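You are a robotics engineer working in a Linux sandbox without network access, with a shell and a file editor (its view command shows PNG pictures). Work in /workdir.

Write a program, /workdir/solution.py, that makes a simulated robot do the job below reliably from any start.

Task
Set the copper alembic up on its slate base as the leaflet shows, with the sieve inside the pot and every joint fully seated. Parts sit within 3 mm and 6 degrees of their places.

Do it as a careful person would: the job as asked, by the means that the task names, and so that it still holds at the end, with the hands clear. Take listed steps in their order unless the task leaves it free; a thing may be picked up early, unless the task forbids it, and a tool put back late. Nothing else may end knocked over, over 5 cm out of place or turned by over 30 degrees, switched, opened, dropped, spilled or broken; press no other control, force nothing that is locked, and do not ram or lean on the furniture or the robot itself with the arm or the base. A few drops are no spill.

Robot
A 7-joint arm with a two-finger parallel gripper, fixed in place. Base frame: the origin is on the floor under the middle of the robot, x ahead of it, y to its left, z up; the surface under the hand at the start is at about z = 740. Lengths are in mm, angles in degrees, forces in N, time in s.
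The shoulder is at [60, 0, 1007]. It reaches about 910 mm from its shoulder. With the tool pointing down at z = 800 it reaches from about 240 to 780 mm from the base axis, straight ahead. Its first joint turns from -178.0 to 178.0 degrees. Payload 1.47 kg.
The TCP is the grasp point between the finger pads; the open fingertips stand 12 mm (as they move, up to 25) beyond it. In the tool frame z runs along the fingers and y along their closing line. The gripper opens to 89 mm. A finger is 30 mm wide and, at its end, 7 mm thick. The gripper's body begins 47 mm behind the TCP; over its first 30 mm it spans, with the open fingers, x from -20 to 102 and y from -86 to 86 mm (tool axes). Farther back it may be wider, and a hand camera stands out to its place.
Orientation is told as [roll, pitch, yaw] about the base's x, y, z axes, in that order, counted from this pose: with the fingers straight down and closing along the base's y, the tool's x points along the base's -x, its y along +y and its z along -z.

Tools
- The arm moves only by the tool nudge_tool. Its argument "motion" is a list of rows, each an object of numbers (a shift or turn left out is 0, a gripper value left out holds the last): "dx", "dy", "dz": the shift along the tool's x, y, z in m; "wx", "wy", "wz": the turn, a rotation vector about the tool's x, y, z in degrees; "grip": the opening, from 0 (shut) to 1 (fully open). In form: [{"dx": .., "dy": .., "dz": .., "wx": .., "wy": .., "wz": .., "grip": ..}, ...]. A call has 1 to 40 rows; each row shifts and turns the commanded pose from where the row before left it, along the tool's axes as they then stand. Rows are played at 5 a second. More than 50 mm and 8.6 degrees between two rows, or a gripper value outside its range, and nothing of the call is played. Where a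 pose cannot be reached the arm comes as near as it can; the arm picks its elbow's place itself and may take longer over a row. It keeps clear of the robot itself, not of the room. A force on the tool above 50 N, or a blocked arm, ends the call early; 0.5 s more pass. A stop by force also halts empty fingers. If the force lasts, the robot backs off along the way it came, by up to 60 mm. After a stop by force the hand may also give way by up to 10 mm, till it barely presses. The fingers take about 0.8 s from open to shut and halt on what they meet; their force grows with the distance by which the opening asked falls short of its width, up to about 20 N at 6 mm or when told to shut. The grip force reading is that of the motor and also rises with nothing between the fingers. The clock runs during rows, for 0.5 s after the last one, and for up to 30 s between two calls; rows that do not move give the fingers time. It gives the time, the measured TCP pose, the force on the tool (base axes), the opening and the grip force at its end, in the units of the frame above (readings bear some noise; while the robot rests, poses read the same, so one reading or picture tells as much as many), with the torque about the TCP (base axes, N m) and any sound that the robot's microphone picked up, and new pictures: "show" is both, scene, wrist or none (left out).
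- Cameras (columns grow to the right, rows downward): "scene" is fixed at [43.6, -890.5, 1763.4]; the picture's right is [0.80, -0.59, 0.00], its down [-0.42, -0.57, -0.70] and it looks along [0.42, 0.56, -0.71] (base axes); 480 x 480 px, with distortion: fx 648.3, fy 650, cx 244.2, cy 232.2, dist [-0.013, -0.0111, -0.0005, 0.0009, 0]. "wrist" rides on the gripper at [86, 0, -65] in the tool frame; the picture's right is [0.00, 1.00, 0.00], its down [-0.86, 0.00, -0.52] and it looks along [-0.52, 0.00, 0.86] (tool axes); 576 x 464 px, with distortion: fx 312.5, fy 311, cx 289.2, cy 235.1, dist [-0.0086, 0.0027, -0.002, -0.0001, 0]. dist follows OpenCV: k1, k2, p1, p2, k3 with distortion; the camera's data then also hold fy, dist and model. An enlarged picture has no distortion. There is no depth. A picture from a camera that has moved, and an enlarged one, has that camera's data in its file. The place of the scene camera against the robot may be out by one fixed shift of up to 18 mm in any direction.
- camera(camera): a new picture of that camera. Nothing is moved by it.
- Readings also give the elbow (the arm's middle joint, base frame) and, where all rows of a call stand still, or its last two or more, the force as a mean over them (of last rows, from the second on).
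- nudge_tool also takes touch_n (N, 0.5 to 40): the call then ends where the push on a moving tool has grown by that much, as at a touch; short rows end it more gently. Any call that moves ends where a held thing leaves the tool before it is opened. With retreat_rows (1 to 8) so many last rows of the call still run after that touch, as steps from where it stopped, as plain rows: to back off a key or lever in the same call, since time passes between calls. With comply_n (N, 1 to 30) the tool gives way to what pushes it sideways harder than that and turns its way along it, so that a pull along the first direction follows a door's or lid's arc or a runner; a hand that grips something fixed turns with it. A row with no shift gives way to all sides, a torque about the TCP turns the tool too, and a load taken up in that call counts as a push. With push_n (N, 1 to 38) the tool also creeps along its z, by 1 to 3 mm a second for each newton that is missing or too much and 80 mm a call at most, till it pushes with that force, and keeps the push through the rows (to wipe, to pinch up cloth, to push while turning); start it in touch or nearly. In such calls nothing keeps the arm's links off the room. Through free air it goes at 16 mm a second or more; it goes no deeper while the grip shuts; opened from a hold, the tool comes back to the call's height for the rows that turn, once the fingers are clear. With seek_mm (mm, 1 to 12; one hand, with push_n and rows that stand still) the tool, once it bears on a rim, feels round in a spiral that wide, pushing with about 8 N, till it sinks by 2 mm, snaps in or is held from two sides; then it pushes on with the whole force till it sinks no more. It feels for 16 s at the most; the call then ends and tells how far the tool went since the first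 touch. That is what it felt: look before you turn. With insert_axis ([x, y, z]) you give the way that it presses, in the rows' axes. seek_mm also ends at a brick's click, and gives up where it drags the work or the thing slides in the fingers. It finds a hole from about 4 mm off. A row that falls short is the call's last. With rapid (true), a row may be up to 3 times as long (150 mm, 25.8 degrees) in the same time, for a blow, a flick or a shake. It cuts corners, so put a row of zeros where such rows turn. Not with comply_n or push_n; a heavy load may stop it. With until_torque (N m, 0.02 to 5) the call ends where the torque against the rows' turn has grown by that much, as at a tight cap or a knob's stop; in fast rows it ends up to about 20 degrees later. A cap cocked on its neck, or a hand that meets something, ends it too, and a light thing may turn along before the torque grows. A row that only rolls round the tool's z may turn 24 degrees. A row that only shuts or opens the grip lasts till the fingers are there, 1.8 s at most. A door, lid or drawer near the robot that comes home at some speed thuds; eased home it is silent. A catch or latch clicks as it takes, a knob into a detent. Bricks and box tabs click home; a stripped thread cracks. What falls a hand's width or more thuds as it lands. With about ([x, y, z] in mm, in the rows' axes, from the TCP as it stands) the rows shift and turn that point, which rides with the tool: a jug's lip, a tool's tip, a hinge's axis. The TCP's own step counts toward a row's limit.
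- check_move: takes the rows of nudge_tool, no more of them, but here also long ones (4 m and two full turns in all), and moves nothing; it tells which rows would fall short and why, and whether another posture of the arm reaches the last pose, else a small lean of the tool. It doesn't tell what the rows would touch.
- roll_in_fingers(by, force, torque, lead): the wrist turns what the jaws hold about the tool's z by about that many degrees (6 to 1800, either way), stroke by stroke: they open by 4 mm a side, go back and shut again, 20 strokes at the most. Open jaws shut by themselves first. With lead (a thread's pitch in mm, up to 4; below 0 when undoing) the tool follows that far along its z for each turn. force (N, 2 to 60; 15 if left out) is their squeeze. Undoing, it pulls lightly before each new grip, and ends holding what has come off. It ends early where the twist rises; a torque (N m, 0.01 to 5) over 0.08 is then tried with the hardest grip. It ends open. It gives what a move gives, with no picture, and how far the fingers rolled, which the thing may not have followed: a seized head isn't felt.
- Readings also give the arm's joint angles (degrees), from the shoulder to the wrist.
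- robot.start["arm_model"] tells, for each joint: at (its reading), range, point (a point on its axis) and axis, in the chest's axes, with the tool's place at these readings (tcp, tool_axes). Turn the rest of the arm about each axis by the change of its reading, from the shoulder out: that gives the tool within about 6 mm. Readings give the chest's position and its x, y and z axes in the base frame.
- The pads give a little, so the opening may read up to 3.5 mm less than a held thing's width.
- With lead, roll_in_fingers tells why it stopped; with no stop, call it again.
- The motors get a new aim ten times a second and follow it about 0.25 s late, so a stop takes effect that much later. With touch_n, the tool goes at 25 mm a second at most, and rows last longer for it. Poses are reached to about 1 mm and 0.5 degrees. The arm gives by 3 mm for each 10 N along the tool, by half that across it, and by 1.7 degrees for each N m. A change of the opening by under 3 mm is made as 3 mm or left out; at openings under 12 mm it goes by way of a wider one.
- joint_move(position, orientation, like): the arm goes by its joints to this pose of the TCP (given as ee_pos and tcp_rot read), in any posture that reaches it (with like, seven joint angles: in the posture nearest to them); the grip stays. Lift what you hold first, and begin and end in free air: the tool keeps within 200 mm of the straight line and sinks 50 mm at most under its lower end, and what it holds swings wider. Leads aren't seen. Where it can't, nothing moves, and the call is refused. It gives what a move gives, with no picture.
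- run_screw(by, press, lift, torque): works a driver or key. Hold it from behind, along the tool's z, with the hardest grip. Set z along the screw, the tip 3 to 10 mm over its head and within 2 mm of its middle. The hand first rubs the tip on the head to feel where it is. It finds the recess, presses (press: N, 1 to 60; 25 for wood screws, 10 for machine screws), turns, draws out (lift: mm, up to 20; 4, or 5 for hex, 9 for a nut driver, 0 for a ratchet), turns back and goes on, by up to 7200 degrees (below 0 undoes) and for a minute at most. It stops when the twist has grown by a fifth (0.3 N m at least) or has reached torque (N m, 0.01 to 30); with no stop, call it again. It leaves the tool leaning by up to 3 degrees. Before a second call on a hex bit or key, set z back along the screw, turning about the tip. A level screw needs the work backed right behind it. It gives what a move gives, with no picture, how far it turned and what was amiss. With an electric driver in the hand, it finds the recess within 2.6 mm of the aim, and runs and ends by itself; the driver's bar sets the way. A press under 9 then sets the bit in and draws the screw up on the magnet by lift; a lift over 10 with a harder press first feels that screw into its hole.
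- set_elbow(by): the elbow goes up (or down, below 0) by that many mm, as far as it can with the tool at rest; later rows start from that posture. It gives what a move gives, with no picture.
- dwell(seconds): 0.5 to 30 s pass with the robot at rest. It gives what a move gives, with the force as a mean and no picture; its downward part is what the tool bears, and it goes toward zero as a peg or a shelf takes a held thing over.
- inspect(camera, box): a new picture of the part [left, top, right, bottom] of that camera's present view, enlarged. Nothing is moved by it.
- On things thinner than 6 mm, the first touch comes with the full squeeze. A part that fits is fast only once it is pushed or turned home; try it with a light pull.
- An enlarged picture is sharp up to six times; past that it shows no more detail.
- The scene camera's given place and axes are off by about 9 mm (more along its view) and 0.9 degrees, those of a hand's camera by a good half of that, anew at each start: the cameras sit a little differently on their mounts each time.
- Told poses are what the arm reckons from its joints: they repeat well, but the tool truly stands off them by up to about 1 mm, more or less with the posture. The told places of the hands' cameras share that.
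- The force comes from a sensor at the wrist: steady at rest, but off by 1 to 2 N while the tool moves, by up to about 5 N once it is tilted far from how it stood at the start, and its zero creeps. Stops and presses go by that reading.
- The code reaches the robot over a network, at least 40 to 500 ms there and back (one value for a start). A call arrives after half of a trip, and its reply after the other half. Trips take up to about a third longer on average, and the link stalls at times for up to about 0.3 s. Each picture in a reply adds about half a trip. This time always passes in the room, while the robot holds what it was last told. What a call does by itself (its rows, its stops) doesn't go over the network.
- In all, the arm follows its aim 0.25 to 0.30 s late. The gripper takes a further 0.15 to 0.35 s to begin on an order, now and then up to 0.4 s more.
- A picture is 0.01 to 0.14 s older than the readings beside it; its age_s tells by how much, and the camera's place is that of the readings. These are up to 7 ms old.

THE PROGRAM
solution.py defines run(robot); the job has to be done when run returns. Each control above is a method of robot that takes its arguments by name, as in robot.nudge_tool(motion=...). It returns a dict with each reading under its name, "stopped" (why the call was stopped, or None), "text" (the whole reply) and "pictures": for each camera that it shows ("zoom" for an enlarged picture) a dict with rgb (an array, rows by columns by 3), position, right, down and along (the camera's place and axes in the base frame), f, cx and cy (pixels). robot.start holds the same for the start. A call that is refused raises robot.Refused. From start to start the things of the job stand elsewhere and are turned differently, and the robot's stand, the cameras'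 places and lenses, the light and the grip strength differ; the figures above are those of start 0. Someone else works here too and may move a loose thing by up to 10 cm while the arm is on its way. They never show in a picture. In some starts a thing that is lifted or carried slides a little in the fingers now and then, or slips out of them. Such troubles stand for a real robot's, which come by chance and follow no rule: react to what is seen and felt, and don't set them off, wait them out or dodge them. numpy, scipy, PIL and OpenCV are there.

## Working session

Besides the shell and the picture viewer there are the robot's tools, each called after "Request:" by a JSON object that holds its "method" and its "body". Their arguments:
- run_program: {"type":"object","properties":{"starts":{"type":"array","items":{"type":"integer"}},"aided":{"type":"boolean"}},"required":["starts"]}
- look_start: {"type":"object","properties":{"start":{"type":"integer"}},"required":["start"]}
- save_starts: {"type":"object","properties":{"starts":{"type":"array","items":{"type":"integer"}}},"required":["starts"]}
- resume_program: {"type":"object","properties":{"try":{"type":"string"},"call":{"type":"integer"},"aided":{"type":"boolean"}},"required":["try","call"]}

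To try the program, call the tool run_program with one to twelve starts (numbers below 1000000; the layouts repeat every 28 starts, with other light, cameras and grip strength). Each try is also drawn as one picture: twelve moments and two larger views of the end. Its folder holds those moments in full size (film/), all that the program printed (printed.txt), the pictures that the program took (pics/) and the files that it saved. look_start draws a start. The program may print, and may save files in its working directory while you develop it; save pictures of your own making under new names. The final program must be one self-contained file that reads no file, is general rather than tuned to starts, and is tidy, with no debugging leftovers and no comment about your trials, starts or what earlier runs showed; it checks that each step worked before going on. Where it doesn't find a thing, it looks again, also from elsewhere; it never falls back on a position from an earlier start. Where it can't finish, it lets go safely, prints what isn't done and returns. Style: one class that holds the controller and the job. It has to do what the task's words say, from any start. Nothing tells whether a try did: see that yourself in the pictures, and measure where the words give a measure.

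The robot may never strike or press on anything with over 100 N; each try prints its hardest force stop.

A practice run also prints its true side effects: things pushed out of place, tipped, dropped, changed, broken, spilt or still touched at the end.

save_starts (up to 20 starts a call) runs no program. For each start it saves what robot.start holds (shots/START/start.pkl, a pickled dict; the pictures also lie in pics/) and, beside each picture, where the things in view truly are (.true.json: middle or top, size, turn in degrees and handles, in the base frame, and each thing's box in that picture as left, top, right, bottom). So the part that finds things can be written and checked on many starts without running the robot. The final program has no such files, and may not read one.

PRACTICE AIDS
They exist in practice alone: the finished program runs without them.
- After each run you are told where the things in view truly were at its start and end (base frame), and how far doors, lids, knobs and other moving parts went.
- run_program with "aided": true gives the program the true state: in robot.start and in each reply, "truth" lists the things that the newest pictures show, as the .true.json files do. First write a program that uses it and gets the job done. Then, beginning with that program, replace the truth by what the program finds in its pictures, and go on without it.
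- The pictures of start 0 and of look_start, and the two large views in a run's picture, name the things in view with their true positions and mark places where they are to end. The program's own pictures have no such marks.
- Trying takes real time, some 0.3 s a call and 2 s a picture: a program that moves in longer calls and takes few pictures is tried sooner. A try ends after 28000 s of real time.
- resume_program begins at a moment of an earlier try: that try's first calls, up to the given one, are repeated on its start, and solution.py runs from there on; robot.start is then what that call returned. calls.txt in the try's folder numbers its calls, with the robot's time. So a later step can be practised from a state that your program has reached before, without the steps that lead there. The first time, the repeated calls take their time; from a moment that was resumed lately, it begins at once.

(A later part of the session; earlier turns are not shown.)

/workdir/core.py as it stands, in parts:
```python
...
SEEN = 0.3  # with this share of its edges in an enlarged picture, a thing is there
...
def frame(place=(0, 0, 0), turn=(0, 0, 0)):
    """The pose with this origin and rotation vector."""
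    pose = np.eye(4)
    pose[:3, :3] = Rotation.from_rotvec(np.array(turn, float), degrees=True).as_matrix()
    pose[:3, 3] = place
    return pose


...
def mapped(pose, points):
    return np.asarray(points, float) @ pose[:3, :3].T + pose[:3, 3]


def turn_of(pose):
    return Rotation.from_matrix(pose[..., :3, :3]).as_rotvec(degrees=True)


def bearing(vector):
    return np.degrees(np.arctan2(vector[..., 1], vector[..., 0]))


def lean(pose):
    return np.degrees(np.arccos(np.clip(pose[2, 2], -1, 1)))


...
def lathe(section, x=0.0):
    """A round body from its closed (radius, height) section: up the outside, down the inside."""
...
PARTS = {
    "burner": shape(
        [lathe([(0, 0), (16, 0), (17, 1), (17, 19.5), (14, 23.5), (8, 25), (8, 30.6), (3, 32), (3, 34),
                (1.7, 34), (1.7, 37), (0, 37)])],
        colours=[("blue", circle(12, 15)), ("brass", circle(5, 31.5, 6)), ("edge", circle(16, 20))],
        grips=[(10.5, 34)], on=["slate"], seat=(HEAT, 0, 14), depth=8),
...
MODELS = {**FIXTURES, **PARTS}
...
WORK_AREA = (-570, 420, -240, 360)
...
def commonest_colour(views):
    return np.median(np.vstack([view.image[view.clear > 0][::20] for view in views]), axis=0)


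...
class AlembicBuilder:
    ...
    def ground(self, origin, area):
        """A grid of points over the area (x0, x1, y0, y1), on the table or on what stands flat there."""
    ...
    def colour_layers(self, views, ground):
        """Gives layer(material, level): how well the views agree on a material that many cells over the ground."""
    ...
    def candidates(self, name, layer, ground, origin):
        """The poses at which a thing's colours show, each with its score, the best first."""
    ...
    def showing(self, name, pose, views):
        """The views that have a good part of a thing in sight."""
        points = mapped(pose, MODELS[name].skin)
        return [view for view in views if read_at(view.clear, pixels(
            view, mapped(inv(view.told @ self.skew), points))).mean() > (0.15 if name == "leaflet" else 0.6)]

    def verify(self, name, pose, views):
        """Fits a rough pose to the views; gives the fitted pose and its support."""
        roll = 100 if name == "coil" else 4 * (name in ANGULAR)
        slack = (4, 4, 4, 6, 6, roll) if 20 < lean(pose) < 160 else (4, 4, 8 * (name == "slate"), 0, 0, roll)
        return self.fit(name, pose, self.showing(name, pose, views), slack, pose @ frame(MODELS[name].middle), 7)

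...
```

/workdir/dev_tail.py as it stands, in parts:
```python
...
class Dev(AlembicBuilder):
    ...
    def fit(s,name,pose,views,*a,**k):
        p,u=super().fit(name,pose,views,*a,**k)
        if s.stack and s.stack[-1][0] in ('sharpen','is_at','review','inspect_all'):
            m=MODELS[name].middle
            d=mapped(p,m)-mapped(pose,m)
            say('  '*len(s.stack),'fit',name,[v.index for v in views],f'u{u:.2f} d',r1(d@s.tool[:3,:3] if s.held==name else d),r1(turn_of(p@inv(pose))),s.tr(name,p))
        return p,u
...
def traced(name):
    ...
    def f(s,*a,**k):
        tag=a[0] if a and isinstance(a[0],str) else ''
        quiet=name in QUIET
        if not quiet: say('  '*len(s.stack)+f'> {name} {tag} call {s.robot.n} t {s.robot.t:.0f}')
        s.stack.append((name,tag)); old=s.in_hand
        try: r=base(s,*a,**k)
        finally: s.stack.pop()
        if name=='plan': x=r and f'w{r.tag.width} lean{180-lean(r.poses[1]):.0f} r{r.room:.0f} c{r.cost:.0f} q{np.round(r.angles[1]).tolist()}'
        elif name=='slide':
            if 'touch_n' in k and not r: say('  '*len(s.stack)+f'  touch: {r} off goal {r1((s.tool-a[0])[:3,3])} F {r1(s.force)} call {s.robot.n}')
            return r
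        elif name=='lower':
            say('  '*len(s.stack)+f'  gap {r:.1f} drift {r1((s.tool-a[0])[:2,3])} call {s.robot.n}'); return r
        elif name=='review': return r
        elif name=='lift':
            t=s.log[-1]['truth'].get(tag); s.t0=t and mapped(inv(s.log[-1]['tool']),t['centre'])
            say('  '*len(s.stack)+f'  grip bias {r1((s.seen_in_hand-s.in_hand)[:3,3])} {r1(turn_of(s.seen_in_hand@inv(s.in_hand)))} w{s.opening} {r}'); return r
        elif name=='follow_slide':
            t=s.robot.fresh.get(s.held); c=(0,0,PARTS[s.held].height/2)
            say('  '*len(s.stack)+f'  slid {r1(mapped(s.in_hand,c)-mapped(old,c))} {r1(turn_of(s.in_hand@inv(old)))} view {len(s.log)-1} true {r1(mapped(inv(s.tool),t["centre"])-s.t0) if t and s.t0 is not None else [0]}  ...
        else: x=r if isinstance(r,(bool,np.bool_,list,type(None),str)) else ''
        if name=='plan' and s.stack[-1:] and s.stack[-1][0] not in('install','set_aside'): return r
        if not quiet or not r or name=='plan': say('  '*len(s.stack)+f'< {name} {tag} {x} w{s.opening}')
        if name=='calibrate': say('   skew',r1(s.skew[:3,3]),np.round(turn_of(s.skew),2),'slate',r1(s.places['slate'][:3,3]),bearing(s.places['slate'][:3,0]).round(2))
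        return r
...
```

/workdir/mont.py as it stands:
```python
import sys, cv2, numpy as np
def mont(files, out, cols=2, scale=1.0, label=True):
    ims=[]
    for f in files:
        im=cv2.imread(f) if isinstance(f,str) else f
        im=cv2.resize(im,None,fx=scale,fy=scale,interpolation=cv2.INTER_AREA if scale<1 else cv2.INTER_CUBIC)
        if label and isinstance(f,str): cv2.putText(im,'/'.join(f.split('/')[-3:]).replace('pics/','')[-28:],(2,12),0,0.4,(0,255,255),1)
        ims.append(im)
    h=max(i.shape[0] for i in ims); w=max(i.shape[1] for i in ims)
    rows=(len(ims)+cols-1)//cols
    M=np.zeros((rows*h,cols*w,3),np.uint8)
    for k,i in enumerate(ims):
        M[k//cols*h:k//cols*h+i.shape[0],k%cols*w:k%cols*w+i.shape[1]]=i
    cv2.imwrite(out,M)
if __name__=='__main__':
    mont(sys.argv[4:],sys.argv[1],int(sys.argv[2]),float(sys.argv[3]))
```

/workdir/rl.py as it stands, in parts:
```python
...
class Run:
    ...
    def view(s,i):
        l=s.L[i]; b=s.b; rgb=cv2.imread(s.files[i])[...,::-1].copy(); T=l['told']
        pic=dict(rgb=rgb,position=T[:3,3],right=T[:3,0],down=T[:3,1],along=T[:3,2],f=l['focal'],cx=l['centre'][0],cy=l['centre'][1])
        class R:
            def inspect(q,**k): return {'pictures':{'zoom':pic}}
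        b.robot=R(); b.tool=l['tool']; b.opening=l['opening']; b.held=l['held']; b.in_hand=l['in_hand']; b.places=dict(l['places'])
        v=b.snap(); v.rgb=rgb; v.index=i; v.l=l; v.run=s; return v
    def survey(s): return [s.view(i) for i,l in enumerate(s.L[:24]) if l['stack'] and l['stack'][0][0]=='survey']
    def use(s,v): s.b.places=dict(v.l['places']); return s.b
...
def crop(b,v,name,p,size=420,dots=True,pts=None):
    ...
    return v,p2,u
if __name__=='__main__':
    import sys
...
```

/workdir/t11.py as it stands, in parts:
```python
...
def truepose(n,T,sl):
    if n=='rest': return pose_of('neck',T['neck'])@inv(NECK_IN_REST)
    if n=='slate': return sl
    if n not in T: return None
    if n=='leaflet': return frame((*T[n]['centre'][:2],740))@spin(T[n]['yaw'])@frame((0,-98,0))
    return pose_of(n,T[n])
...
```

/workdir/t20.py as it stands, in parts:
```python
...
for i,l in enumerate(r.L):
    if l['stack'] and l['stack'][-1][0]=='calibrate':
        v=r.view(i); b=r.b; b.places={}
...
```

View /workdir/tmp/m.png

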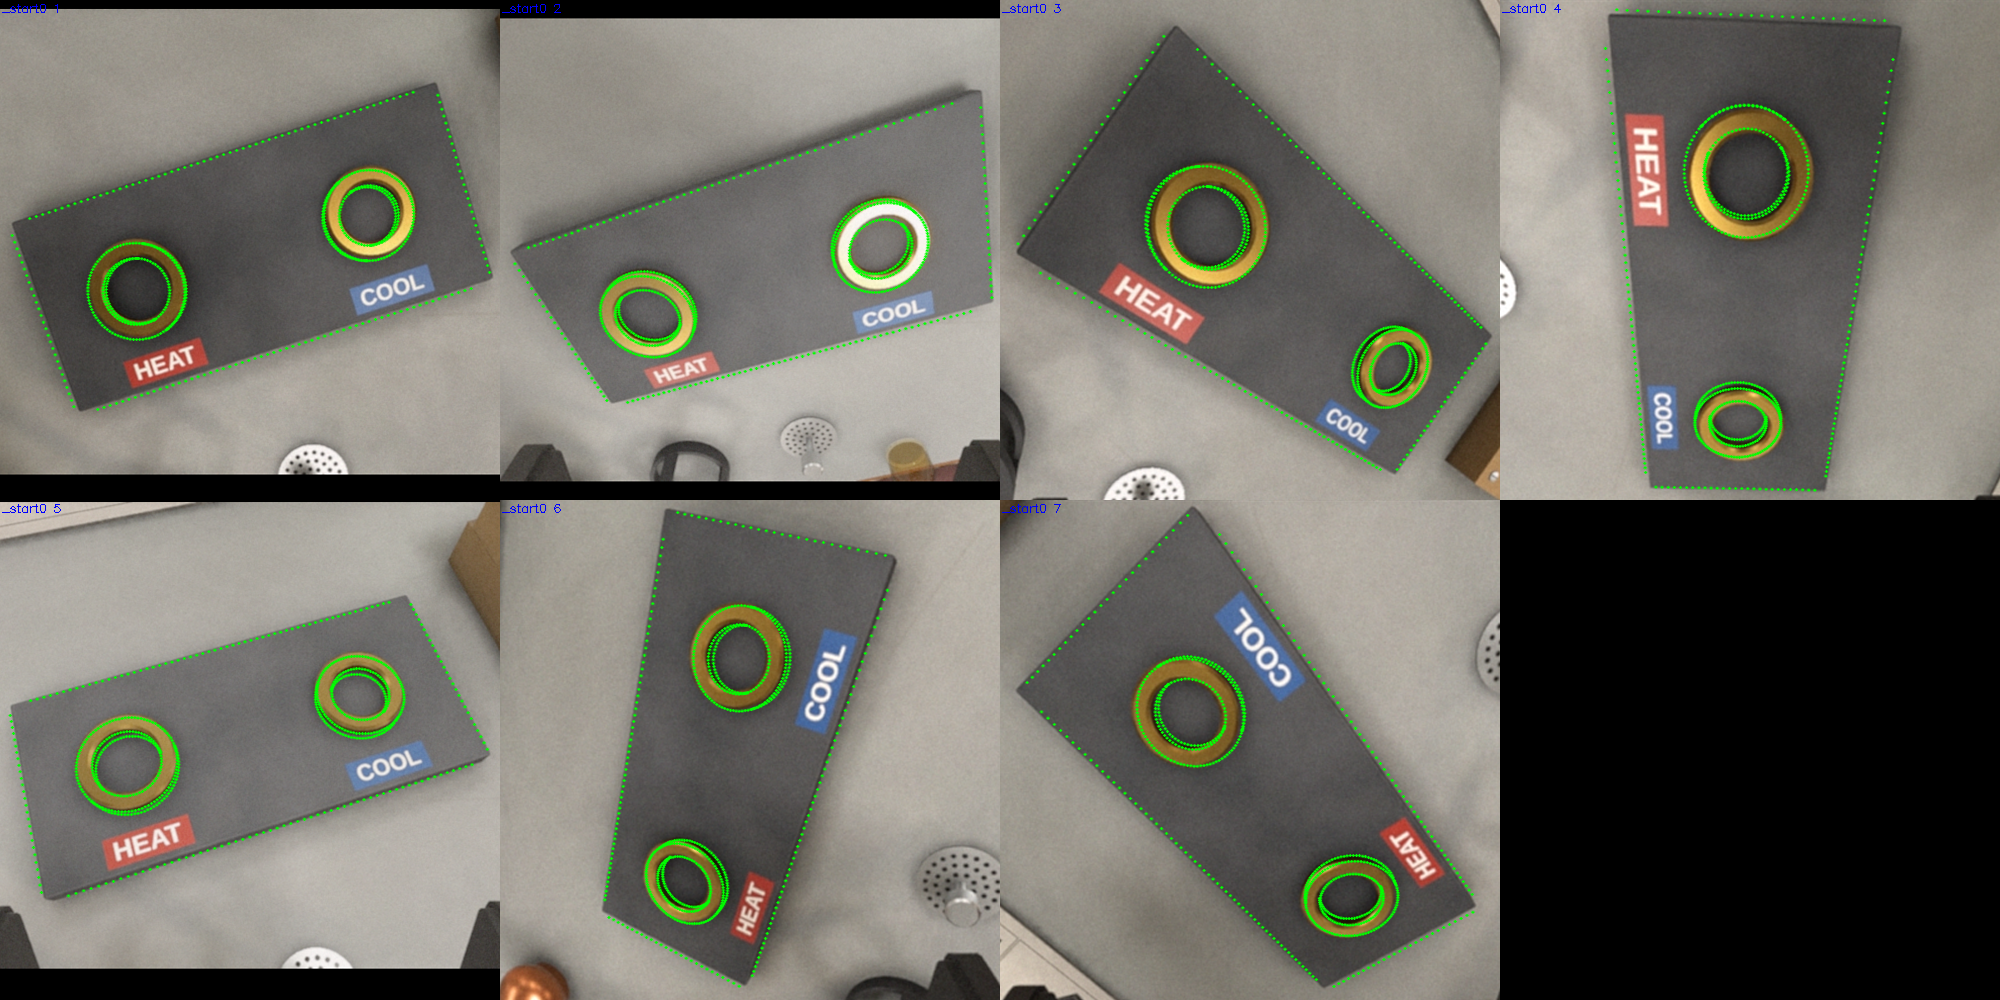

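```bash
cd /workdir && cat t11.py | head -30; cat > t21.py <<'E'
from rl import *
import sys,glob,time
def one(d):
    r=Run(d); b=r.b; b.skew=np.eye(4)
    idx=[i for i,l in enumerate(r.L) if l['stack'] and l['stack'][-1][0]=='calibrate']
    V=[r.view(i) for i in idx]; slate=r.L[idx[0]]['places']['slate']; b.places={'slate':slate}
    T={}
    for l in r.L[:12]: T.update(l['truth'])
    t=T['slate']; out=d[-11:]
    def rep(slate): return f" | d{np.round(slate[:3,3]-(*t['centre'][:2],740),1)} yaw{(bearing(slate[:3,0])-round(bearing(slate[:3,0])/45)*45):.2f} u{b.support('slate',slate,V):.2f}"
    sightings = [(view, *b.fit("slate", slate, [view], (12, 12, 10, 0, 0, 2), reach=20)) for view in V]
    out+=str(np.round([s[2] for s in sightings],2))
    good = [(view, pose) for view, pose, support in sightings if support > SEEN]
    terms = np.vstack([np.c_[np.eye(3), -view.told[:3, :3]] for view, _ in good])
    answer = np.linalg.lstsq(terms, np.ravel([pose[:3, 3] for _, pose in good]), rcond=None)[0]
    slate, b.skew = good[0][1], frame(answer[3:]); slate[:3, 3] = answer[:3]
    out+=rep(slate)
    for reach in (4, 1.5,4,2,1.5):
        slate, support = b.fit("slate", slate, V, (3, 3, 3, 0, 0, 1), reach=reach, mount_slack=(3, 3, 3, 0.7, 0.7, 0.7))
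        if reach==1.5: out+=rep(slate)
    return out+f' {np.round(b.skew[:3,3],1)} {np.round(turn_of(b.skew),2)}'
if __name__=='__main__':
    import multiprocessing as mp
    cv2.setNumThreads(1)
    for o in mp.Pool(2).imap(one,sorted(glob.glob('runs/01[234]*'))): print(o,flush=True)
E
OMP_NUM_THREADS=1 python3 t21.py
```

```text
from rl import *
import glob,time,sys
ALL=sorted(glob.glob('runs/012*'))+['runs/009_start4','runs/010_start0','runs/010_start2','runs/010_start20']
def truepose(n,T,sl):
    if n=='rest': return pose_of('neck',T['neck'])@inv(NECK_IN_REST)
    if n=='slate': return sl
    if n not in T: return None
    if n=='leaflet': return frame((*T[n]['centre'][:2],740))@spin(T[n]['yaw'])@frame((0,-98,0))
    return pose_of(n,T[n])
def one(d):
    r=Run(d); T={}
    V=r.survey()
    for l in r.L[:V[-1].index+1]: T.update(l['truth'])
    b=r.b; b.table_colour=b.commonest_colour(V); sl=r.end['slate']; b.places={'slate':sl}
    t=time.time(); out=d[-7:]
    for names in (['rest','leaflet'],[n for n in PARTS if n!='neck']):
      g=b.ground(sl,(-540,450,-240,360)); layer=b.colour_layers(V,g)
      for n in names:
        C=b.candidates(n,layer,g,sl); tp=truepose(n,T,sl)
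        R=[(*b.verify(n,p,V,c),c,k) for k,(c,p) in enumerate(C[:3 if n in FIXTURES else 9])]
        R.sort(key=lambda x:-x[0])
        if n in FIXTURES: b.places[n]=R[0][1]
        if tp is None: continue
        m=MODELS[n].middle
        good=[x for x in R if alike(n,x[1],tp)]; bad=[x for x in R if not alike(n,x[1],tp)]
        out+=f' |{n[:4]} '+(f'#{good[0][4]} u{good[0][2]*100:.0f} c{good[0][3]*100:.0f} e{norm((mapped(good[0][1],m)-mapped(tp,m))):.0f}' if good else 'NONE')+(f' x{bad[0][2]*100:.0f},{bad[0][3]*100:.0f}' if bad else '')
    return out+f' {time.time()-t:.0f}s'
if __name__=='__main__':
    import multiprocessing as mp
    cv2.setNumThreads(1)
/012_start1[0.64 0.74 0.7  0.76 0.78 0.74 0.74] | d[-0.1  0.7 -0.1] yaw0.29 u0.71 | d[-0.1  0.7 -0. ] yaw0.22 u0.74 | d[-0.1  0.7 -0. ] yaw0.22 u0.74 [2.8 2.8 3.9] [ 0.37 -0.45 -0.01]
012_start10[0.64 0.72 0.75 0.77 0.83 0.76 0.76] | d[-0.1  0.4 -0.3] yaw-0.45 u0.72 | d[-0.2  0.5 -0.3] yaw0.29 u0.77 | d[-0.2  0.5 -0.3] yaw0.34 u0.77 [-0.1  2.8  3.9] [ 0.36 -0.48 -0.87]
012_start14[0.66 0.75 0.78 0.79 0.83 0.76 0.74] | d[ 0.1 -0.1 -0.3] yaw-0.18 u0.73 | d[ 0.2 -0.1 -0.3] yaw0.09 u0.77 | d[ 0.2 -0.1 -0.3] yaw0.11 u0.77 [ 0.6 -4.1 -0.7] [ 0.46  0.18 -0.29]
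012_start16[0.65 0.77 0.75 0.76 0.83 0.78 0.78] | d[-1.  -0.7 -0.1] yaw0.27 u0.76 | d[-1.  -0.6 -0.2] yaw0.08 u0.76 | d[-1.  -0.6 -0.2] yaw0.07 u0.76 [-3.5  4.8 -3. ] [-0.34  0.01  0.16]
012_start18[0.64 0.76 0.78 0.8  0.81 0.78 0.78] | d[-1.2  0.9  0.1] yaw0.32 u0.77 | d[-1.2  0.9  0.1] yaw-0.04 u0.77 | d[-1.2  0.9  0.1] yaw-0.06 u0.77 [-1.3 -1.3  4.1] [-0.1  -0.26  0.31]
012_start23[0.58 0.69 0.71 0.7  0.8  0.8  0.75] | d[-0.1 -1.  -1.7] yaw-0.15 u0.60 | d[-0.1 -0.9 -2.3] yaw-0.18 u0.71 | d[-0.1 -0.9 -2.3] yaw-0.17 u0.71 [ 3.9 -2.2 -3.7] [-1.19  0.23 -0.08]
012_start26[0.63 0.72 0.81 0.75 0.78 0.76 0.78] | d[-0.3  0.6 -0.2] yaw0.25 u0.74 | d[-0.2  0.7 -0.3] yaw0.43 u0.75 | d[-0.2  0.7 -0.3] yaw0.45 u0.75 [  3.5   0.4 -11.6] [ 0.21 -0.02 -0.19]
/012_start3[0.67 0.75 0.78 0.8  0.83 0.78 0.78] | d[-0.3  0.7  1. ] yaw0.08 u0.77 | d[-0.3  0.7  1. ] yaw-0.04 u0.77 | d[-0.3  0.7  1. ] yaw-0.05 u0.77 [0.5 4.8 3.5] [-0.05 -0.03  0.12]
/012_start5[0.65 0.76 0.75 0.76 0.81 0.79 0.78] | d[-0.1 -0.1 -1.1] yaw-0.04 u0.75 | d[-0.1 -0.2 -1.1] yaw-0.06 u0.76 | d[-0.1 -0.2 -1.1] yaw-0.06 u0.76 [5.3 3.1 5.3] [-0.1   0.27  0.07]
/012_start7[0.6  0.74 0.76 0.8  0.78 0.75] | d[-0.1  0.1 -0.5] yaw0.10 u0.71 | d[-0.   0.3 -0.6] yaw-0.01 u0.76 | d[-0.   0.3 -0.6] yaw-0.04 u0.76 [-2.9 -0.9 -8.5] [ 0.16 -0.8   0.03]
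/013_start1[0.63 0.75 0.68 0.75 0.77 0.72 0.75] | d[-0.1  0.6 -0.3] yaw0.30 u0.71 | d[-0.1  0.6 -0.3] yaw-0.08 u0.74 | d[-0.1  0.6 -0.3] yaw-0.10 u0.74 [2.5 2.9 4. ] [ 0.4  -0.45  0.34]
013_start10[0.63 0.73 0.75 0.76 0.82 0.77 0.76] | d[-0.   0.4 -0.4] yaw-0.46 u0.74 | d[-0.1  0.5 -0.4] yaw0.23 u0.76 | d[-0.1  0.5 -0.4] yaw0.27 u0.76 [-0.5  1.9  3.9] [ 0.15 -0.41 -0.8 ]
/014_start0[0.67 0.7  0.68 0.67 0.79 0.72 0.77] | d[-0.2 -0.5 -1. ] yaw0.55 u0.62 | d[-0.2 -0.6 -0.6] yaw1.06 u0.70 | d[-0.2 -0.7 -0.6] yaw1.09 u0.70 [ 0.4 -1.9  9.4] [ 0.79  0.51 -0.48]
/014_start4[0.67 0.75 0.78 0.78 0.81 0.75 0.78] | d[1.  0.  0.5] yaw0.27 u0.68 | d[ 1.  -0.1  0.3] yaw-0.38 u0.75 | d[ 1.  -0.1  0.3] yaw-0.43 u0.75 [-4.7 -4.2 -1.5] [-0.32  0.43  0.71]
/014_start5[0.64 0.77 0.74 0.75 0.79 0.75 0.77] | d[ 0.  -0.1 -1.2] yaw-0.04 u0.73 | d[ 0.  -0.2 -1.3] yaw-0.19 u0.74 | d[ 0.  -0.2 -1.3] yaw-0.20 u0.74 [4.9 2.3 5.5] [-0.25  0.31  0.2 ]
/014_start6[0.68 0.72 0.77 0.74 0.77 0.76] | d[-0.6 -0.3 -0.8] yaw0.20 u0.69 | d[-0.5 -0.3 -0.9] yaw-0.42 u0.75 | d[-0.5 -0.3 -0.9] yaw-0.50 u0.75 [-1.8  2.  -2.1] [0.03 0.53 0.69]
/014_start7[0.59 0.73 0.77 0.79 0.8  0.8  0.76] | d[-0.   0.1 -0.3] yaw0.14 u0.70 | d[-0.1  0.3 -0.1] yaw0.05 u0.77 | d[-0.1  0.3 -0.1] yaw0.04 u0.77 [-2.5 -0.1 -8.9] [ 0.31 -0.87 -0.05]
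/014_start8[0.66 0.76 0.76 0.8  0.83 0.81 0.79] | d[ 1.1 -0.5 -2.3] yaw0.12 u0.70 | d[ 1.2 -0.4 -2.6] yaw0.07 u0.72 | d[ 1.2 -0.4 -2.6] yaw0.07 u0.72 [-4.2 -4.2  1.6] [ 0.09 -0.17 -0.  ]
```

```bash
cd /workdir && grep "fit slate" runs/014_start0/dbg.txt; cat > t22.py <<'E'
from rl import *
import sys,glob,time
def one(d):
    r=Run(d); b=r.b; b.skew=np.eye(4)
    idx=[i for i,l in enumerate(r.L) if l['stack'] and l['stack'][-1][0]=='calibrate']
    V=[r.view(i) for i in idx]; S=r.survey(); slate=r.L[idx[0]]['places']['slate']; b.places={'slate':slate}
    T={}
    for l in r.L[:12]: T.update(l['truth'])
    t=T['slate']; out=d[-11:]
    def rep(slate): return f" | d{np.round(slate[:3,3]-(*t['centre'][:2],740),1)} yaw{(bearing(slate[:3,0])-round(bearing(slate[:3,0])/45)*45):.2f} u{b.support('slate',slate,V):.2f} {b.support('slate',slate,S):.2f}"
    sightings = [(view, *b.fit("slate", slate, [view], (12, 12, 10, 0, 0, 2), reach=20)) for view in V]
    good = [(view, pose) for view, pose, support in sightings if support > SEEN]
    terms = np.vstack([np.c_[np.eye(3), -view.told[:3, :3]] for view, _ in good])
    answer = np.linalg.lstsq(terms, np.ravel([pose[:3, 3] for _, pose in good]), rcond=None)[0]
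    slate, b.skew = good[0][1], frame(answer[3:]); slate[:3, 3] = answer[:3]
    S=b.showing('slate',slate,S); out+=f' {len(S)}'
    for reach in (4, 1.5):
        slate, support = b.fit("slate", slate, V, (3, 3, 3, 0, 0, 1), reach=reach, mount_slack=(3, 3, 3, 0.7, 0.7, 0.7))
    out+=rep(slate)
    for reach in (4,2):
        slate, support = b.fit("slate", slate, V+S, (3, 3, 3, 0, 0, 1), reach=reach, mount_slack=(3, 3, 3, 0.7, 0.7, 0.7))
    out+=rep(slate)
    return out+f' {np.round(b.skew[:3,3],1)} {np.round(turn_of(b.skew),2)}'
if __name__=='__main__':
    import multiprocessing as mp
    cv2.setNumThreads(1)
    for o in mp.Pool(2).imap(one,sorted(glob.glob('runs/01[234]*'))): print(o,flush=True)
E
OMP_NUM_THREADS=1 python3 t22.py
```

```text
       fit slate [27] u0.72 d [-1.6, 1.0, 0.0] [0.0, 0.0, -0.0] 
/012_start1 4 | d[-0.1  0.7 -0. ] yaw0.22 u0.74 0.65 | d[-0.   0.7 -0.1] yaw0.08 u0.73 0.67 [2.6 2.3 4. ] [ 0.27 -0.42  0.14]
012_start10 4 | d[-0.2  0.5 -0.3] yaw0.29 u0.77 0.67 | d[-0.1  0.5 -0.3] yaw0.01 u0.77 0.71 [-0.3  2.8  3.9] [ 0.35 -0.49 -0.54]
012_start14 4 | d[ 0.2 -0.1 -0.3] yaw0.09 u0.77 0.67 | d[ 0.2  0.  -0.3] yaw0.02 u0.77 0.69 [ 0.7 -3.6 -0.8] [ 0.57  0.13 -0.21]
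012_start16 4 | d[-1.  -0.6 -0.2] yaw0.08 u0.76 0.68 | d[-1.1 -0.6 -0.2] yaw-0.04 u0.76 0.70 [-3.3  4.8 -2.9] [-0.33 -0.04  0.26]
012_start18 4 | d[-1.2  0.9  0.1] yaw-0.04 u0.77 0.65 | d[-1.2  1.   0.1] yaw0.14 u0.77 0.67 [-1.4 -1.   4.1] [-0.02 -0.21  0.13]
012_start23 4 | d[-0.1 -0.9 -2.3] yaw-0.18 u0.71 0.59 | d[-0.2 -1.  -2.1] yaw-0.07 u0.70 0.66 [ 3.4 -2.4 -3.8] [-1.26  0.35 -0.15]
012_start26 4 | d[-0.2  0.7 -0.3] yaw0.43 u0.75 0.64 | d[-0.2  0.7 -0.4] yaw0.12 u0.75 0.70 [  3.4   0.4 -11.5] [ 0.22 -0.04  0.14]
/012_start3 4 | d[-0.3  0.7  1. ] yaw-0.04 u0.77 0.66 | d[-0.3  0.7  1. ] yaw0.20 u0.77 0.70 [0.4 5.  3.6] [ 0.02  0.02 -0.12]
/012_start5 4 | d[-0.1 -0.2 -1.1] yaw-0.06 u0.76 0.63 | d[-0.1 -0.2 -1.1] yaw-0.06 u0.75 0.68 [5.6 2.4 5.4] [-0.26  0.21  0.02]
/012_start7 4 | d[-0.   0.3 -0.6] yaw-0.01 u0.76 0.68 | d[-0.   0.3 -0.7] yaw0.05 u0.76 0.69 [-3.2 -0.8 -8.4] [ 0.21 -0.73 -0.04]
/013_start1 7 | d[-0.1  0.6 -0.3] yaw-0.08 u0.74 0.68 | d[-0.   0.6 -0.4] yaw0.09 u0.73 0.73 [2.3 2.1 4.1] [ 0.24 -0.37  0.16]
013_start10 7 | d[-0.1  0.5 -0.4] yaw0.23 u0.76 0.67 | d[-0.   0.5 -0.4] yaw0.06 u0.76 0.70 [-0.5  2.3  4. ] [ 0.25 -0.41 -0.58]
/014_start0 7 | d[-0.2 -0.6 -0.6] yaw1.06 u0.70 0.30 | d[-0.2 -0.6 -0.6] yaw-0.12 u0.67 0.72 [ 1.1 -3.1  9.6] [0.54 0.24 0.66]
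/014_start4 7 | d[ 1.  -0.1  0.3] yaw-0.38 u0.75 0.59 | d[ 1.  -0.1  0.2] yaw0.05 u0.75 0.71 [-4.9 -3.8 -1.5] [-0.23  0.51  0.25]
/014_start5 7 | d[ 0.  -0.2 -1.3] yaw-0.19 u0.74 0.67 | d[ 0.1 -0.2 -1.3] yaw-0.03 u0.74 0.69 [4.9 2.3 5.5] [-0.25  0.35  0.03]
/014_start6 7 | d[-0.5 -0.3 -0.9] yaw-0.42 u0.75 0.60 | d[-0.5 -0.3 -0.8] yaw-0.03 u0.75 0.70 [-2.3  2.6 -2.1] [0.16 0.68 0.24]
/014_start7 7 | d[-0.1  0.3 -0.1] yaw0.05 u0.77 0.69 | d[ 0.   0.3 -0.2] yaw0.00 u0.77 0.71 [-3.3 -0.3 -8.9] [ 0.27 -0.7   0.03]
/014_start8 7 | d[ 1.2 -0.4 -2.6] yaw0.07 u0.72 0.65 | d[ 1.3 -0.4 -2.7] yaw-0.06 u0.71 0.67 [-5.  -4.8  1.6] [-0.04 -0.    0.19]
```

```bash
cd /workdir && grep -h -B1 -A1 "grip bias" runs/014_start{4,5,7,8}/dbg.txt | grep -A1 "grip bias" | grep bias | awk '{print}' | cut -c1-80 | tr '\n' ';' | sed 's/  */ /g; s/grip bias//g' | cut -c1-3000; cat > t23.py <<'E'
from rl import *
import sys
name=sys.argv[1]; ims=[]
for a in sys.argv[2:]:
    d,idx=a.split(':'); r=Run('runs/'+d)
    for i in map(int,idx.split(',')):
        v=r.view(i); l=v.l; b=r.use(v)
        first=next(x for x in r.L if x['held']==name)
        p=l['tool']@first['in_hand']
        print(a,i,b.support(name,p,[v]))
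        ims.append(crop(b,v,name,p,500))
mont(ims,'tmp/m.png',3)
E
OMP_NUM_THREADS=1 python3 t23.py thermometer 014_start4:121,122 014_start7:122,123 014_start8:113,114
```

```text
  [0.3, -0.4, 0.0] [0.1, 0.3, 0.0] w28.8 True;  [-0.6, -0.3, 0.5] [-0.1, -1.6, 0.0] w34.0 True;  [0.2, -0.3, -0.2] [-0.0, -0.3, -0.0] w54.4 True;  [-0.6, -0.9, -0.3] [0.2, -0.4, -0.0] w38.0 False;  [-0.1, -0.7, -0.2] [-0.0, -0.4, 0.0] w58.4 True;  [-1.2, -0.6, 0.6] [-0.0, -0.3, 0.0] w58.0 True;  [0.4, -0.2, 0.1] [0.1, 0.9, -0.0] w47.7 True;  [-0.8, -0.4, 0.5] [-0.2, -1.2, -0.0] w13.7 True;  [0.1, -1.3, -1.0] [-0.0, 0.4, -0.5] w18.1 True;  [0.6, -0.1, 0.2] [0.0, 0.5, -0.0] w48.1 True;  [-0.6, 0.1, 0.5] [0.1, -0.1, 0.0] w17.6 True;  [0.4, -0.1, 0.0] [-0.1, 0.2, -0.0] w9.7 True;  [0.8, 0.2, 0.7] [-0.0, 0.2, -0.0] w33.6 True;  [-0.0, -0.2, -0.6] [-0.0, 0.2, -0.0] w28.9 True;  [-0.7, -0.3, 0.4] [-0.0, -1.4, -0.0] w33.5 True;  [-0.1, 0.1, -0.5] [-0.3, -0.4, 0.0] w54.9 True;  [-0.0, -0.7, -0.6] [0.0, -0.4, -0.0] w58.8 True;  [-1.2, -0.6, 0.0] [-0.1, -0.3, -0.0] w58.8 True;  [1.0, -0.3, -0.2] [-0.1, 0.7, 0.0] w47.6 True;  [-0.6, -0.0, -0.1] [-0.2, -1.0, -0.0] w14.0 True;  [0.0, -0.4, 1.5] [-0.0, -0.3, 0.0] w17.6 True;  [-0.6, -0.4, -0.3] [-0.3, 0.6, 0.0] w48.0 True;  [-0.2, -0.5, 0.2] [0.0, 0.3, -0.0] w17.6 True;  [1.6, -0.5, -0.2] [0.1, 0.5, 0.1] w10.0 True;  [-0.0, 0.1, -0.1] [0.1, -0.4, 0.0] w33.5 True;  [-0.2, 0.6, -0.0] [0.1, 0.4, 0.0] w29.5 True;  [-0.5, 0.8, 0.2] [0.1, -1.3, -0.0] w33.8 True;  [-0.2, 0.4, -0.6] [0.2, -0.4, 0.0] w54.0 True;  [-0.0, 0.8, -0.2] [0.0, -0.3, 0.0] w58.7 True;  [0.9, 1.0, -0.5] [0.1, 0.6, 0.0] w47.5 True;  [-1.0, 0.4, 0.5] [-0.0, -0.1, -0.0] w58.7 True;  [1.6, -0.2, -0.6] [0.4, 0.6, -0.0] w17.6 True;  [-0.9, 0.8, 0.2] [-0.1, -1.2, -0.0] w14.0 True;  [-0.2, 0.5, -0.0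] [0.2, 0.5, 0.0] w47.9 True;  [-0.5, 0.8, 0.4] [0.1, 0.0, -0.0] w0.0 False;  [-1.0, 0.6, 0.2] [-0.2, -0.1, 0.0] w18.0 True;  [-0.9, 0.2, -0.4] [0.2, -0.6, -0.1] w10.1 True;  [-0.2, 0.6, -0.2] [-0.0, 0.0, -0.0] w33.1 True;  [-0.7, 0.5, 0.3] [-0.3, -1.5, -0.0] w33.9 True;  [0.1, 0.2, -0.3] [0.1, 0.2, 0.0] w29.7 True;  [-0.3, 0.1, -0.3] [-0.1, -0.2, -0.0] w58.8 True;  [0.7, 0.7, 0.0] [-0.2, -0.2, -0.1] w54.3 True;  [0.4, 0.3, -0.3] [-0.1, 0.9, 0.0] w47.7 True;  [-1.9, 0.4, 0.1] [-0.0, -0.6, 0.0] w58.8 True;  [-0.5, 0.2, 0.4] [0.2, -1.1, 0.0] w13.5 True;  [0.3, 0.9, 1.5] [-0.0, -0.3, 0.4] w18.0 True;  [-0.7, 0.6, 0.4] [-0.1, 0.5, 0.0] w47.7 True;  [-0.3, 0.3, 0.3] [-0.0, -0.0, -0.0] w18.0 True;  [-0.1, -0.0, -0.2] [0.1, -0.3, -0.2] w9.6 True;  [0.1, 0.5, -0.2] [-0.4, -0.2, -0.0] w33.9 True;
014_start4:121,122 121 0.07074640558890943
014_start4:121,122 122 0.21673208438757297
014_start7:122,123 122 0.30959702481075163
014_start7:122,123 123 0.364707994139266
014_start8:113,114 113 0.2519359877740329
014_start8:113,114 114 0.237593287733852
```

View /workdir/tmp/m.png

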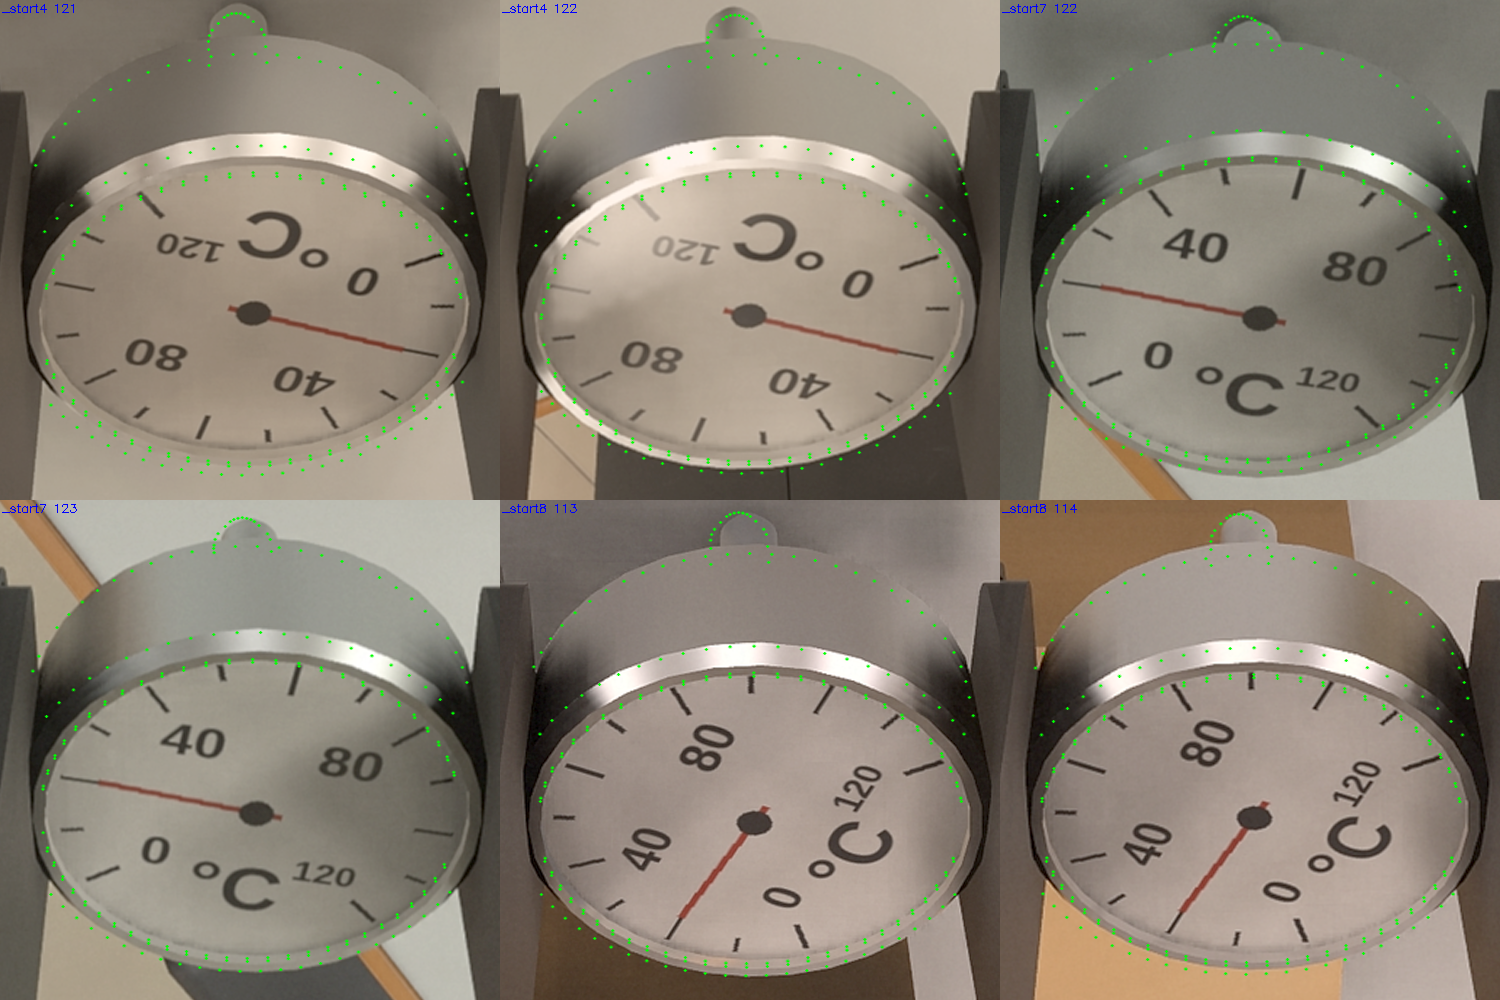

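```bash
cd /workdir && cat > t24.py <<'E'
from t11 import *
d,name=sys.argv[1:3]
r=Run('runs/'+d); V=r.survey(); b=r.b; T={}
for l in r.L[:V[-1].index+1]: T.update(l['truth'])
sl=r.L[V[0].index]['places']['slate']; b.places={'slate':sl}; b.table_colour=commonest_colour(V[:4])
tp=truepose(name,T,sl); print(mapped(inv(sl),tp[:3,3]))
S=b.showing(name,tp,V); print([v.index for v in S])
p,u=b.verify(name,tp,V); print(u,[round(b.support(name,p,[v]),2) for v in S])
g=b.ground(sl,WORK_AREA); layer=b.colour_layers(V,g)
C=b.candidates(name,layer,g,sl)
print([(k,round(float(c),2),round(lean(q))) for k,(c,q) in enumerate(C) if norm(q[:2,3]-tp[:2,3])<25][:10],[round(float(c),2) for c,q in C[:10]])
ims=[crop(b,v,name,p,300,dots=False) for v in S]
mont(ims,'tmp/m.png',5)
E
OMP_NUM_THREADS=1 python3 t24.py 014_start6 receiver
```

```text
[ 326.62618103 -159.64539572    0.87928523]
[10, 11]
0.42645252105435694 [np.float64(0.53), np.float64(0.31)]
[(517, 0.44, 0), (859, 0.37, 90), (927, 0.36, 104), (948, 0.36, 90), (962, 0.36, 104), (964, 0.36, 90), (969, 0.36, 90), (972, 0.36, 104), (987, 0.36, 104), (995, 0.35, 90)] [0.68, 0.68, 0.68, 0.67, 0.67, 0.65, 0.65, 0.65, 0.64, 0.64]
```

View /workdir/tmp/m.png

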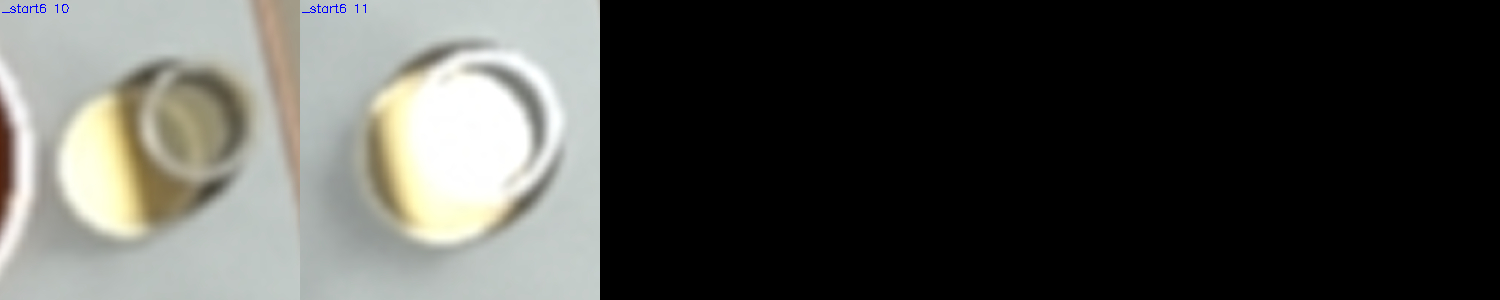

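```bash
cd /workdir && cp core.py tmp/core_v2.py && cat > t25.py <<'E'
# support statistics of section variants on close and in-hand views
from rl import *
import sys,glob
name=sys.argv[1]
VAR={'thermometer':[
 [(0, 0), (1.5, 0), (2.5, 2), (2.5, 19), (6, 19), (6, 23), (16, 23), (17, 24), (17, 33.3),(15, 33.7), (15, 34), (0, 34)],
 [(0, 0), (1.5, 0), (2.5, 2), (2.5, 19), (6, 19), (6, 23), (16, 23), (17, 24), (17, 33),(16, 34), (0, 34)],
 [(0, 0), (1.5, 0), (2.5, 2), (2.5, 19), (6, 19), (6, 23), (16, 23), (17, 24), (17, 33),(16, 34), (15.2,34),(15.2,34.1),(0, 34.1)],
 [(0, 0), (1.5, 0), (2.5, 2), (2.5, 19), (6, 19), (6, 23), (17, 23), (17, 33),(16, 34), (15.2,34),(15.2,34.1),(0, 34.1)],
 [(0, 0), (1.5, 0), (2.5, 2), (2.5, 19), (6, 19), (6, 23), (17, 23), (17, 33),(16, 34),(0, 34)],
 [(0, 0), (1.5, 0), (2.5, 2), (2.5, 19), (6, 19), (6, 22), (17, 22), (17, 33),(16, 34),(0, 34)],
]}[name]
D=[]
for d in sorted(glob.glob('runs/01[34]*')):
    r=Run(d); first=None; n=0
    for i,l in enumerate(r.L):
        top=l['stack'][-1] if l['stack'] else ('','')
        if l['held']==name and top[0] in('lift','follow_slide') and n<2:
            first=first if first is not None else l['in_hand']; n+=1
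            D.append((r,r.view(i),l['tool']@first,'hand'))
        elif top[0] in('sharpen','is_at') and top[1]==name: D.append((r,r.view(i),l['places'][name],'look'))
for sec in VAR:
    MODELS[name].lathes=[lathe(sec)]; U={'hand':[],'look':[]}; E=[]
    for r,v,p,kind in D:
        b=r.use(v); m=MODELS[name].middle
        q,u=b.fit(name,p,[v],(3,3,3*(kind=='hand'),0,0,0),frame(mapped(p,m)),5); U[kind].append(u)
        if kind=='hand': E.append(mapped(inv(v.l['tool']),q[:3,3])-mapped(inv(v.l['tool']),p[:3,3]))
    print(np.round(U['hand'],2),np.round(np.mean(U['look']),2),np.round(np.min(U['look']),2),np.round(np.array(E)[:,0],1),np.round(np.array(E)[:,2],1))
E
OMP_NUM_THREADS=1 python3 t25.py thermometer
```

```text
[0.53 0.38 0.54 0.57 0.42 0.42 0.47 0.4 ] 0.48 0.19 [ 0.7  1.4  2.4  2.3 -0.2  0.5  3.9  0.9] [ 0.6 -0.7 -3.1 -3.  -0.2 -0.5 -3.7 -0.2]
[0.53 0.59 0.42 0.5  0.55 0.57 0.59 0.61] 0.48 0.26 [ 0.9  1.  -0.2 -0.1 -0.   0.4 -0.   0.3] [ 0.  -0.4 -0.5 -0.4 -0.5 -0.4  0.   0.2]
[0.33 0.55 0.41 0.4  0.41 0.43 0.47 0.4 ] 0.45 0.29 [ 0.6  1.4 -0.4 -0.5 -0.2  0.2  0.9  0. ] [ 0.2 -0.9 -0.3 -0.  -0.3 -0.2 -1.   0.4]
[0.37 0.58 0.45 0.46 0.45 0.49 0.43 0.46] 0.47 0.29 [ 0.6  1.3 -0.4 -0.5 -0.3  0.  -0.3 -0.1] [ 0.3 -0.7 -0.2 -0.  -0.3 -0.1  0.2  0.5]
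[0.6  0.68 0.49 0.6  0.62 0.67 0.69 0.71] 0.51 0.26 [ 0.7  0.9 -0.2 -0.3 -0.1  0.1 -0.1  0.1] [ 0.2 -0.3 -0.4 -0.2 -0.4 -0.2  0.1  0.4]
[0.52 0.58 0.43 0.54 0.55 0.56 0.58 0.64] 0.48 0.26 [ 0.5  0.7 -0.3 -0.7 -0.2 -0.1 -0.2 -0.3] [ 0.3 -0.1 -0.4  0.1 -0.4 -0.   0.1  0.7]
```

```bash
cd /workdir && cat > t26.py <<'E'
# close-look support per part; shows the worst
from rl import *
import sys,glob
MODELS['thermometer'].lathes=[lathe([(0, 0), (1.5, 0), (2.5, 2), (2.5, 19), (6, 19), (6, 23), (17, 23), (17, 33),(16, 34),(0, 34)])]
U={}; W=[]
for d in sorted(glob.glob('runs/01[34]*')):
    r=Run(d)
    for i,l in enumerate(r.L):
        top=l['stack'][-1] if l['stack'] else ('','')
        if top[0] in('sharpen','is_at') and top[1] in PARTS and top[1] in l['truth']:
            name=top[1]; p=l['places'][name]
            if norm(mapped(p,(0,0,PARTS[name].height/2))-l['truth'][name]['centre'])>8: continue
            v=r.view(i); b=r.use(v)
            q,u=b.fit(name,p,[v],(3,3,0,0,0,3*(lean(p)>20 or name=='neck')),frame(mapped(p,MODELS[name].middle)),4.5); U.setdefault(name,[]).append(u)
            W.append((u,crop(b,v,name,q,330)))
for n,u in U.items(): print(n,len(u),np.round(np.percentile(u,[0,10,50]),2))
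W.sort(key=lambda x:x[0]); print([round(float(w[0]),2) for w in W[:8]]); mont([w[1] for w in W[:8]],'tmp/m.png',4)
E
OMP_NUM_THREADS=1 python3 t26.py
```

```text
burner 28 [0.4  0.5  0.54]
receiver 28 [0.54 0.57 0.62]
stove 34 [0.53 0.58 0.65]
stand 30 [0.61 0.63 0.71]
pot 36 [0.41 0.45 0.49]
bucket 25 [0.47 0.56 0.62]
sieve 24 [0.44 0.48 0.62]
coil 33 [0.37 0.41 0.47]
column 30 [0.38 0.43 0.49]
dome 33 [0.61 0.63 0.68]
neck 31 [0.43 0.51 0.62]
thermometer 24 [0.26 0.28 0.54]
[0.26, 0.27, 0.28, 0.28, 0.28, 0.32, 0.35, 0.37]
```

View /workdir/tmp/m.png

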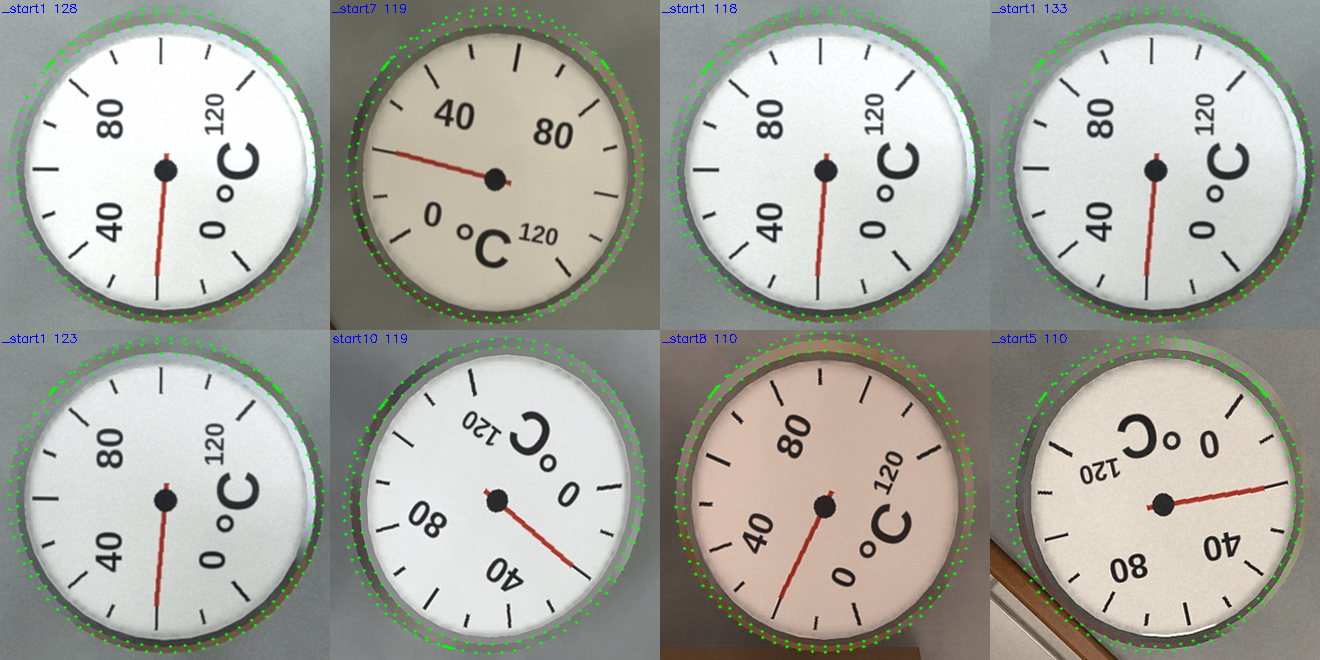

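```bash
cd /workdir && python3 - <<'E'
import re
s=open('t25.py').read()
a=s.index("VAR={"); b=s.index("}[name]")
s=s[:a]+"""VAR={'thermometer':[
 [(0, 0), (1.5, 0), (2.5, 2), (2.5, 19), (6, 19), (6, 23), (17, 23), (17, 33),(16, 34),(r+.1,34),(r,34.06),(r-.1,34),(0, 34)] for r in (14.8,15,15.2)]+[
 [(0, 0), (1.5, 0), (2.5, 2), (2.5, 19), (6, 19), (6, 23), (17, 23), (17, 33),(16, 34),(15,34),(15,34.05),(0, 34.05)]
]"""+s[b:]
open('t25.py','w').write(s)
E
OMP_NUM_THREADS=1 python3 t25.py thermometer
```

```text
[0.53 0.55 0.5  0.55 0.56 0.59 0.55 0.59] 0.5 0.32 [ 0.5  1.1  0.  -0.1  0.2  0.4  0.2  0.3] [ 0.4 -0.5 -0.7 -0.4 -0.7 -0.5 -0.2  0.1]
[0.45 0.54 0.47 0.53 0.52 0.56 0.53 0.57] 0.5 0.36 [ 0.8  1.  -0.1 -0.3  0.1  0.3  0.1  0.2] [ 0.1 -0.4 -0.5 -0.2 -0.6 -0.4 -0.1  0.2]
[0.45 0.55 0.47 0.51 0.51 0.55 0.52 0.55] 0.48 0.33 [ 0.6  0.9 -0.4 -0.4 -0.2  0.  -0.2 -0. ] [ 0.2 -0.3 -0.3 -0.1 -0.3 -0.1  0.2  0.5]
[0.38 0.46 0.47 0.48 0.46 0.49 0.43 0.48] 0.49 0.34 [ 0.7  1.1 -0.1 -0.3  0.2  0.4  0.2  0.3] [ 0.2 -0.5 -0.6 -0.2 -0.7 -0.5 -0.2  0.1]
```

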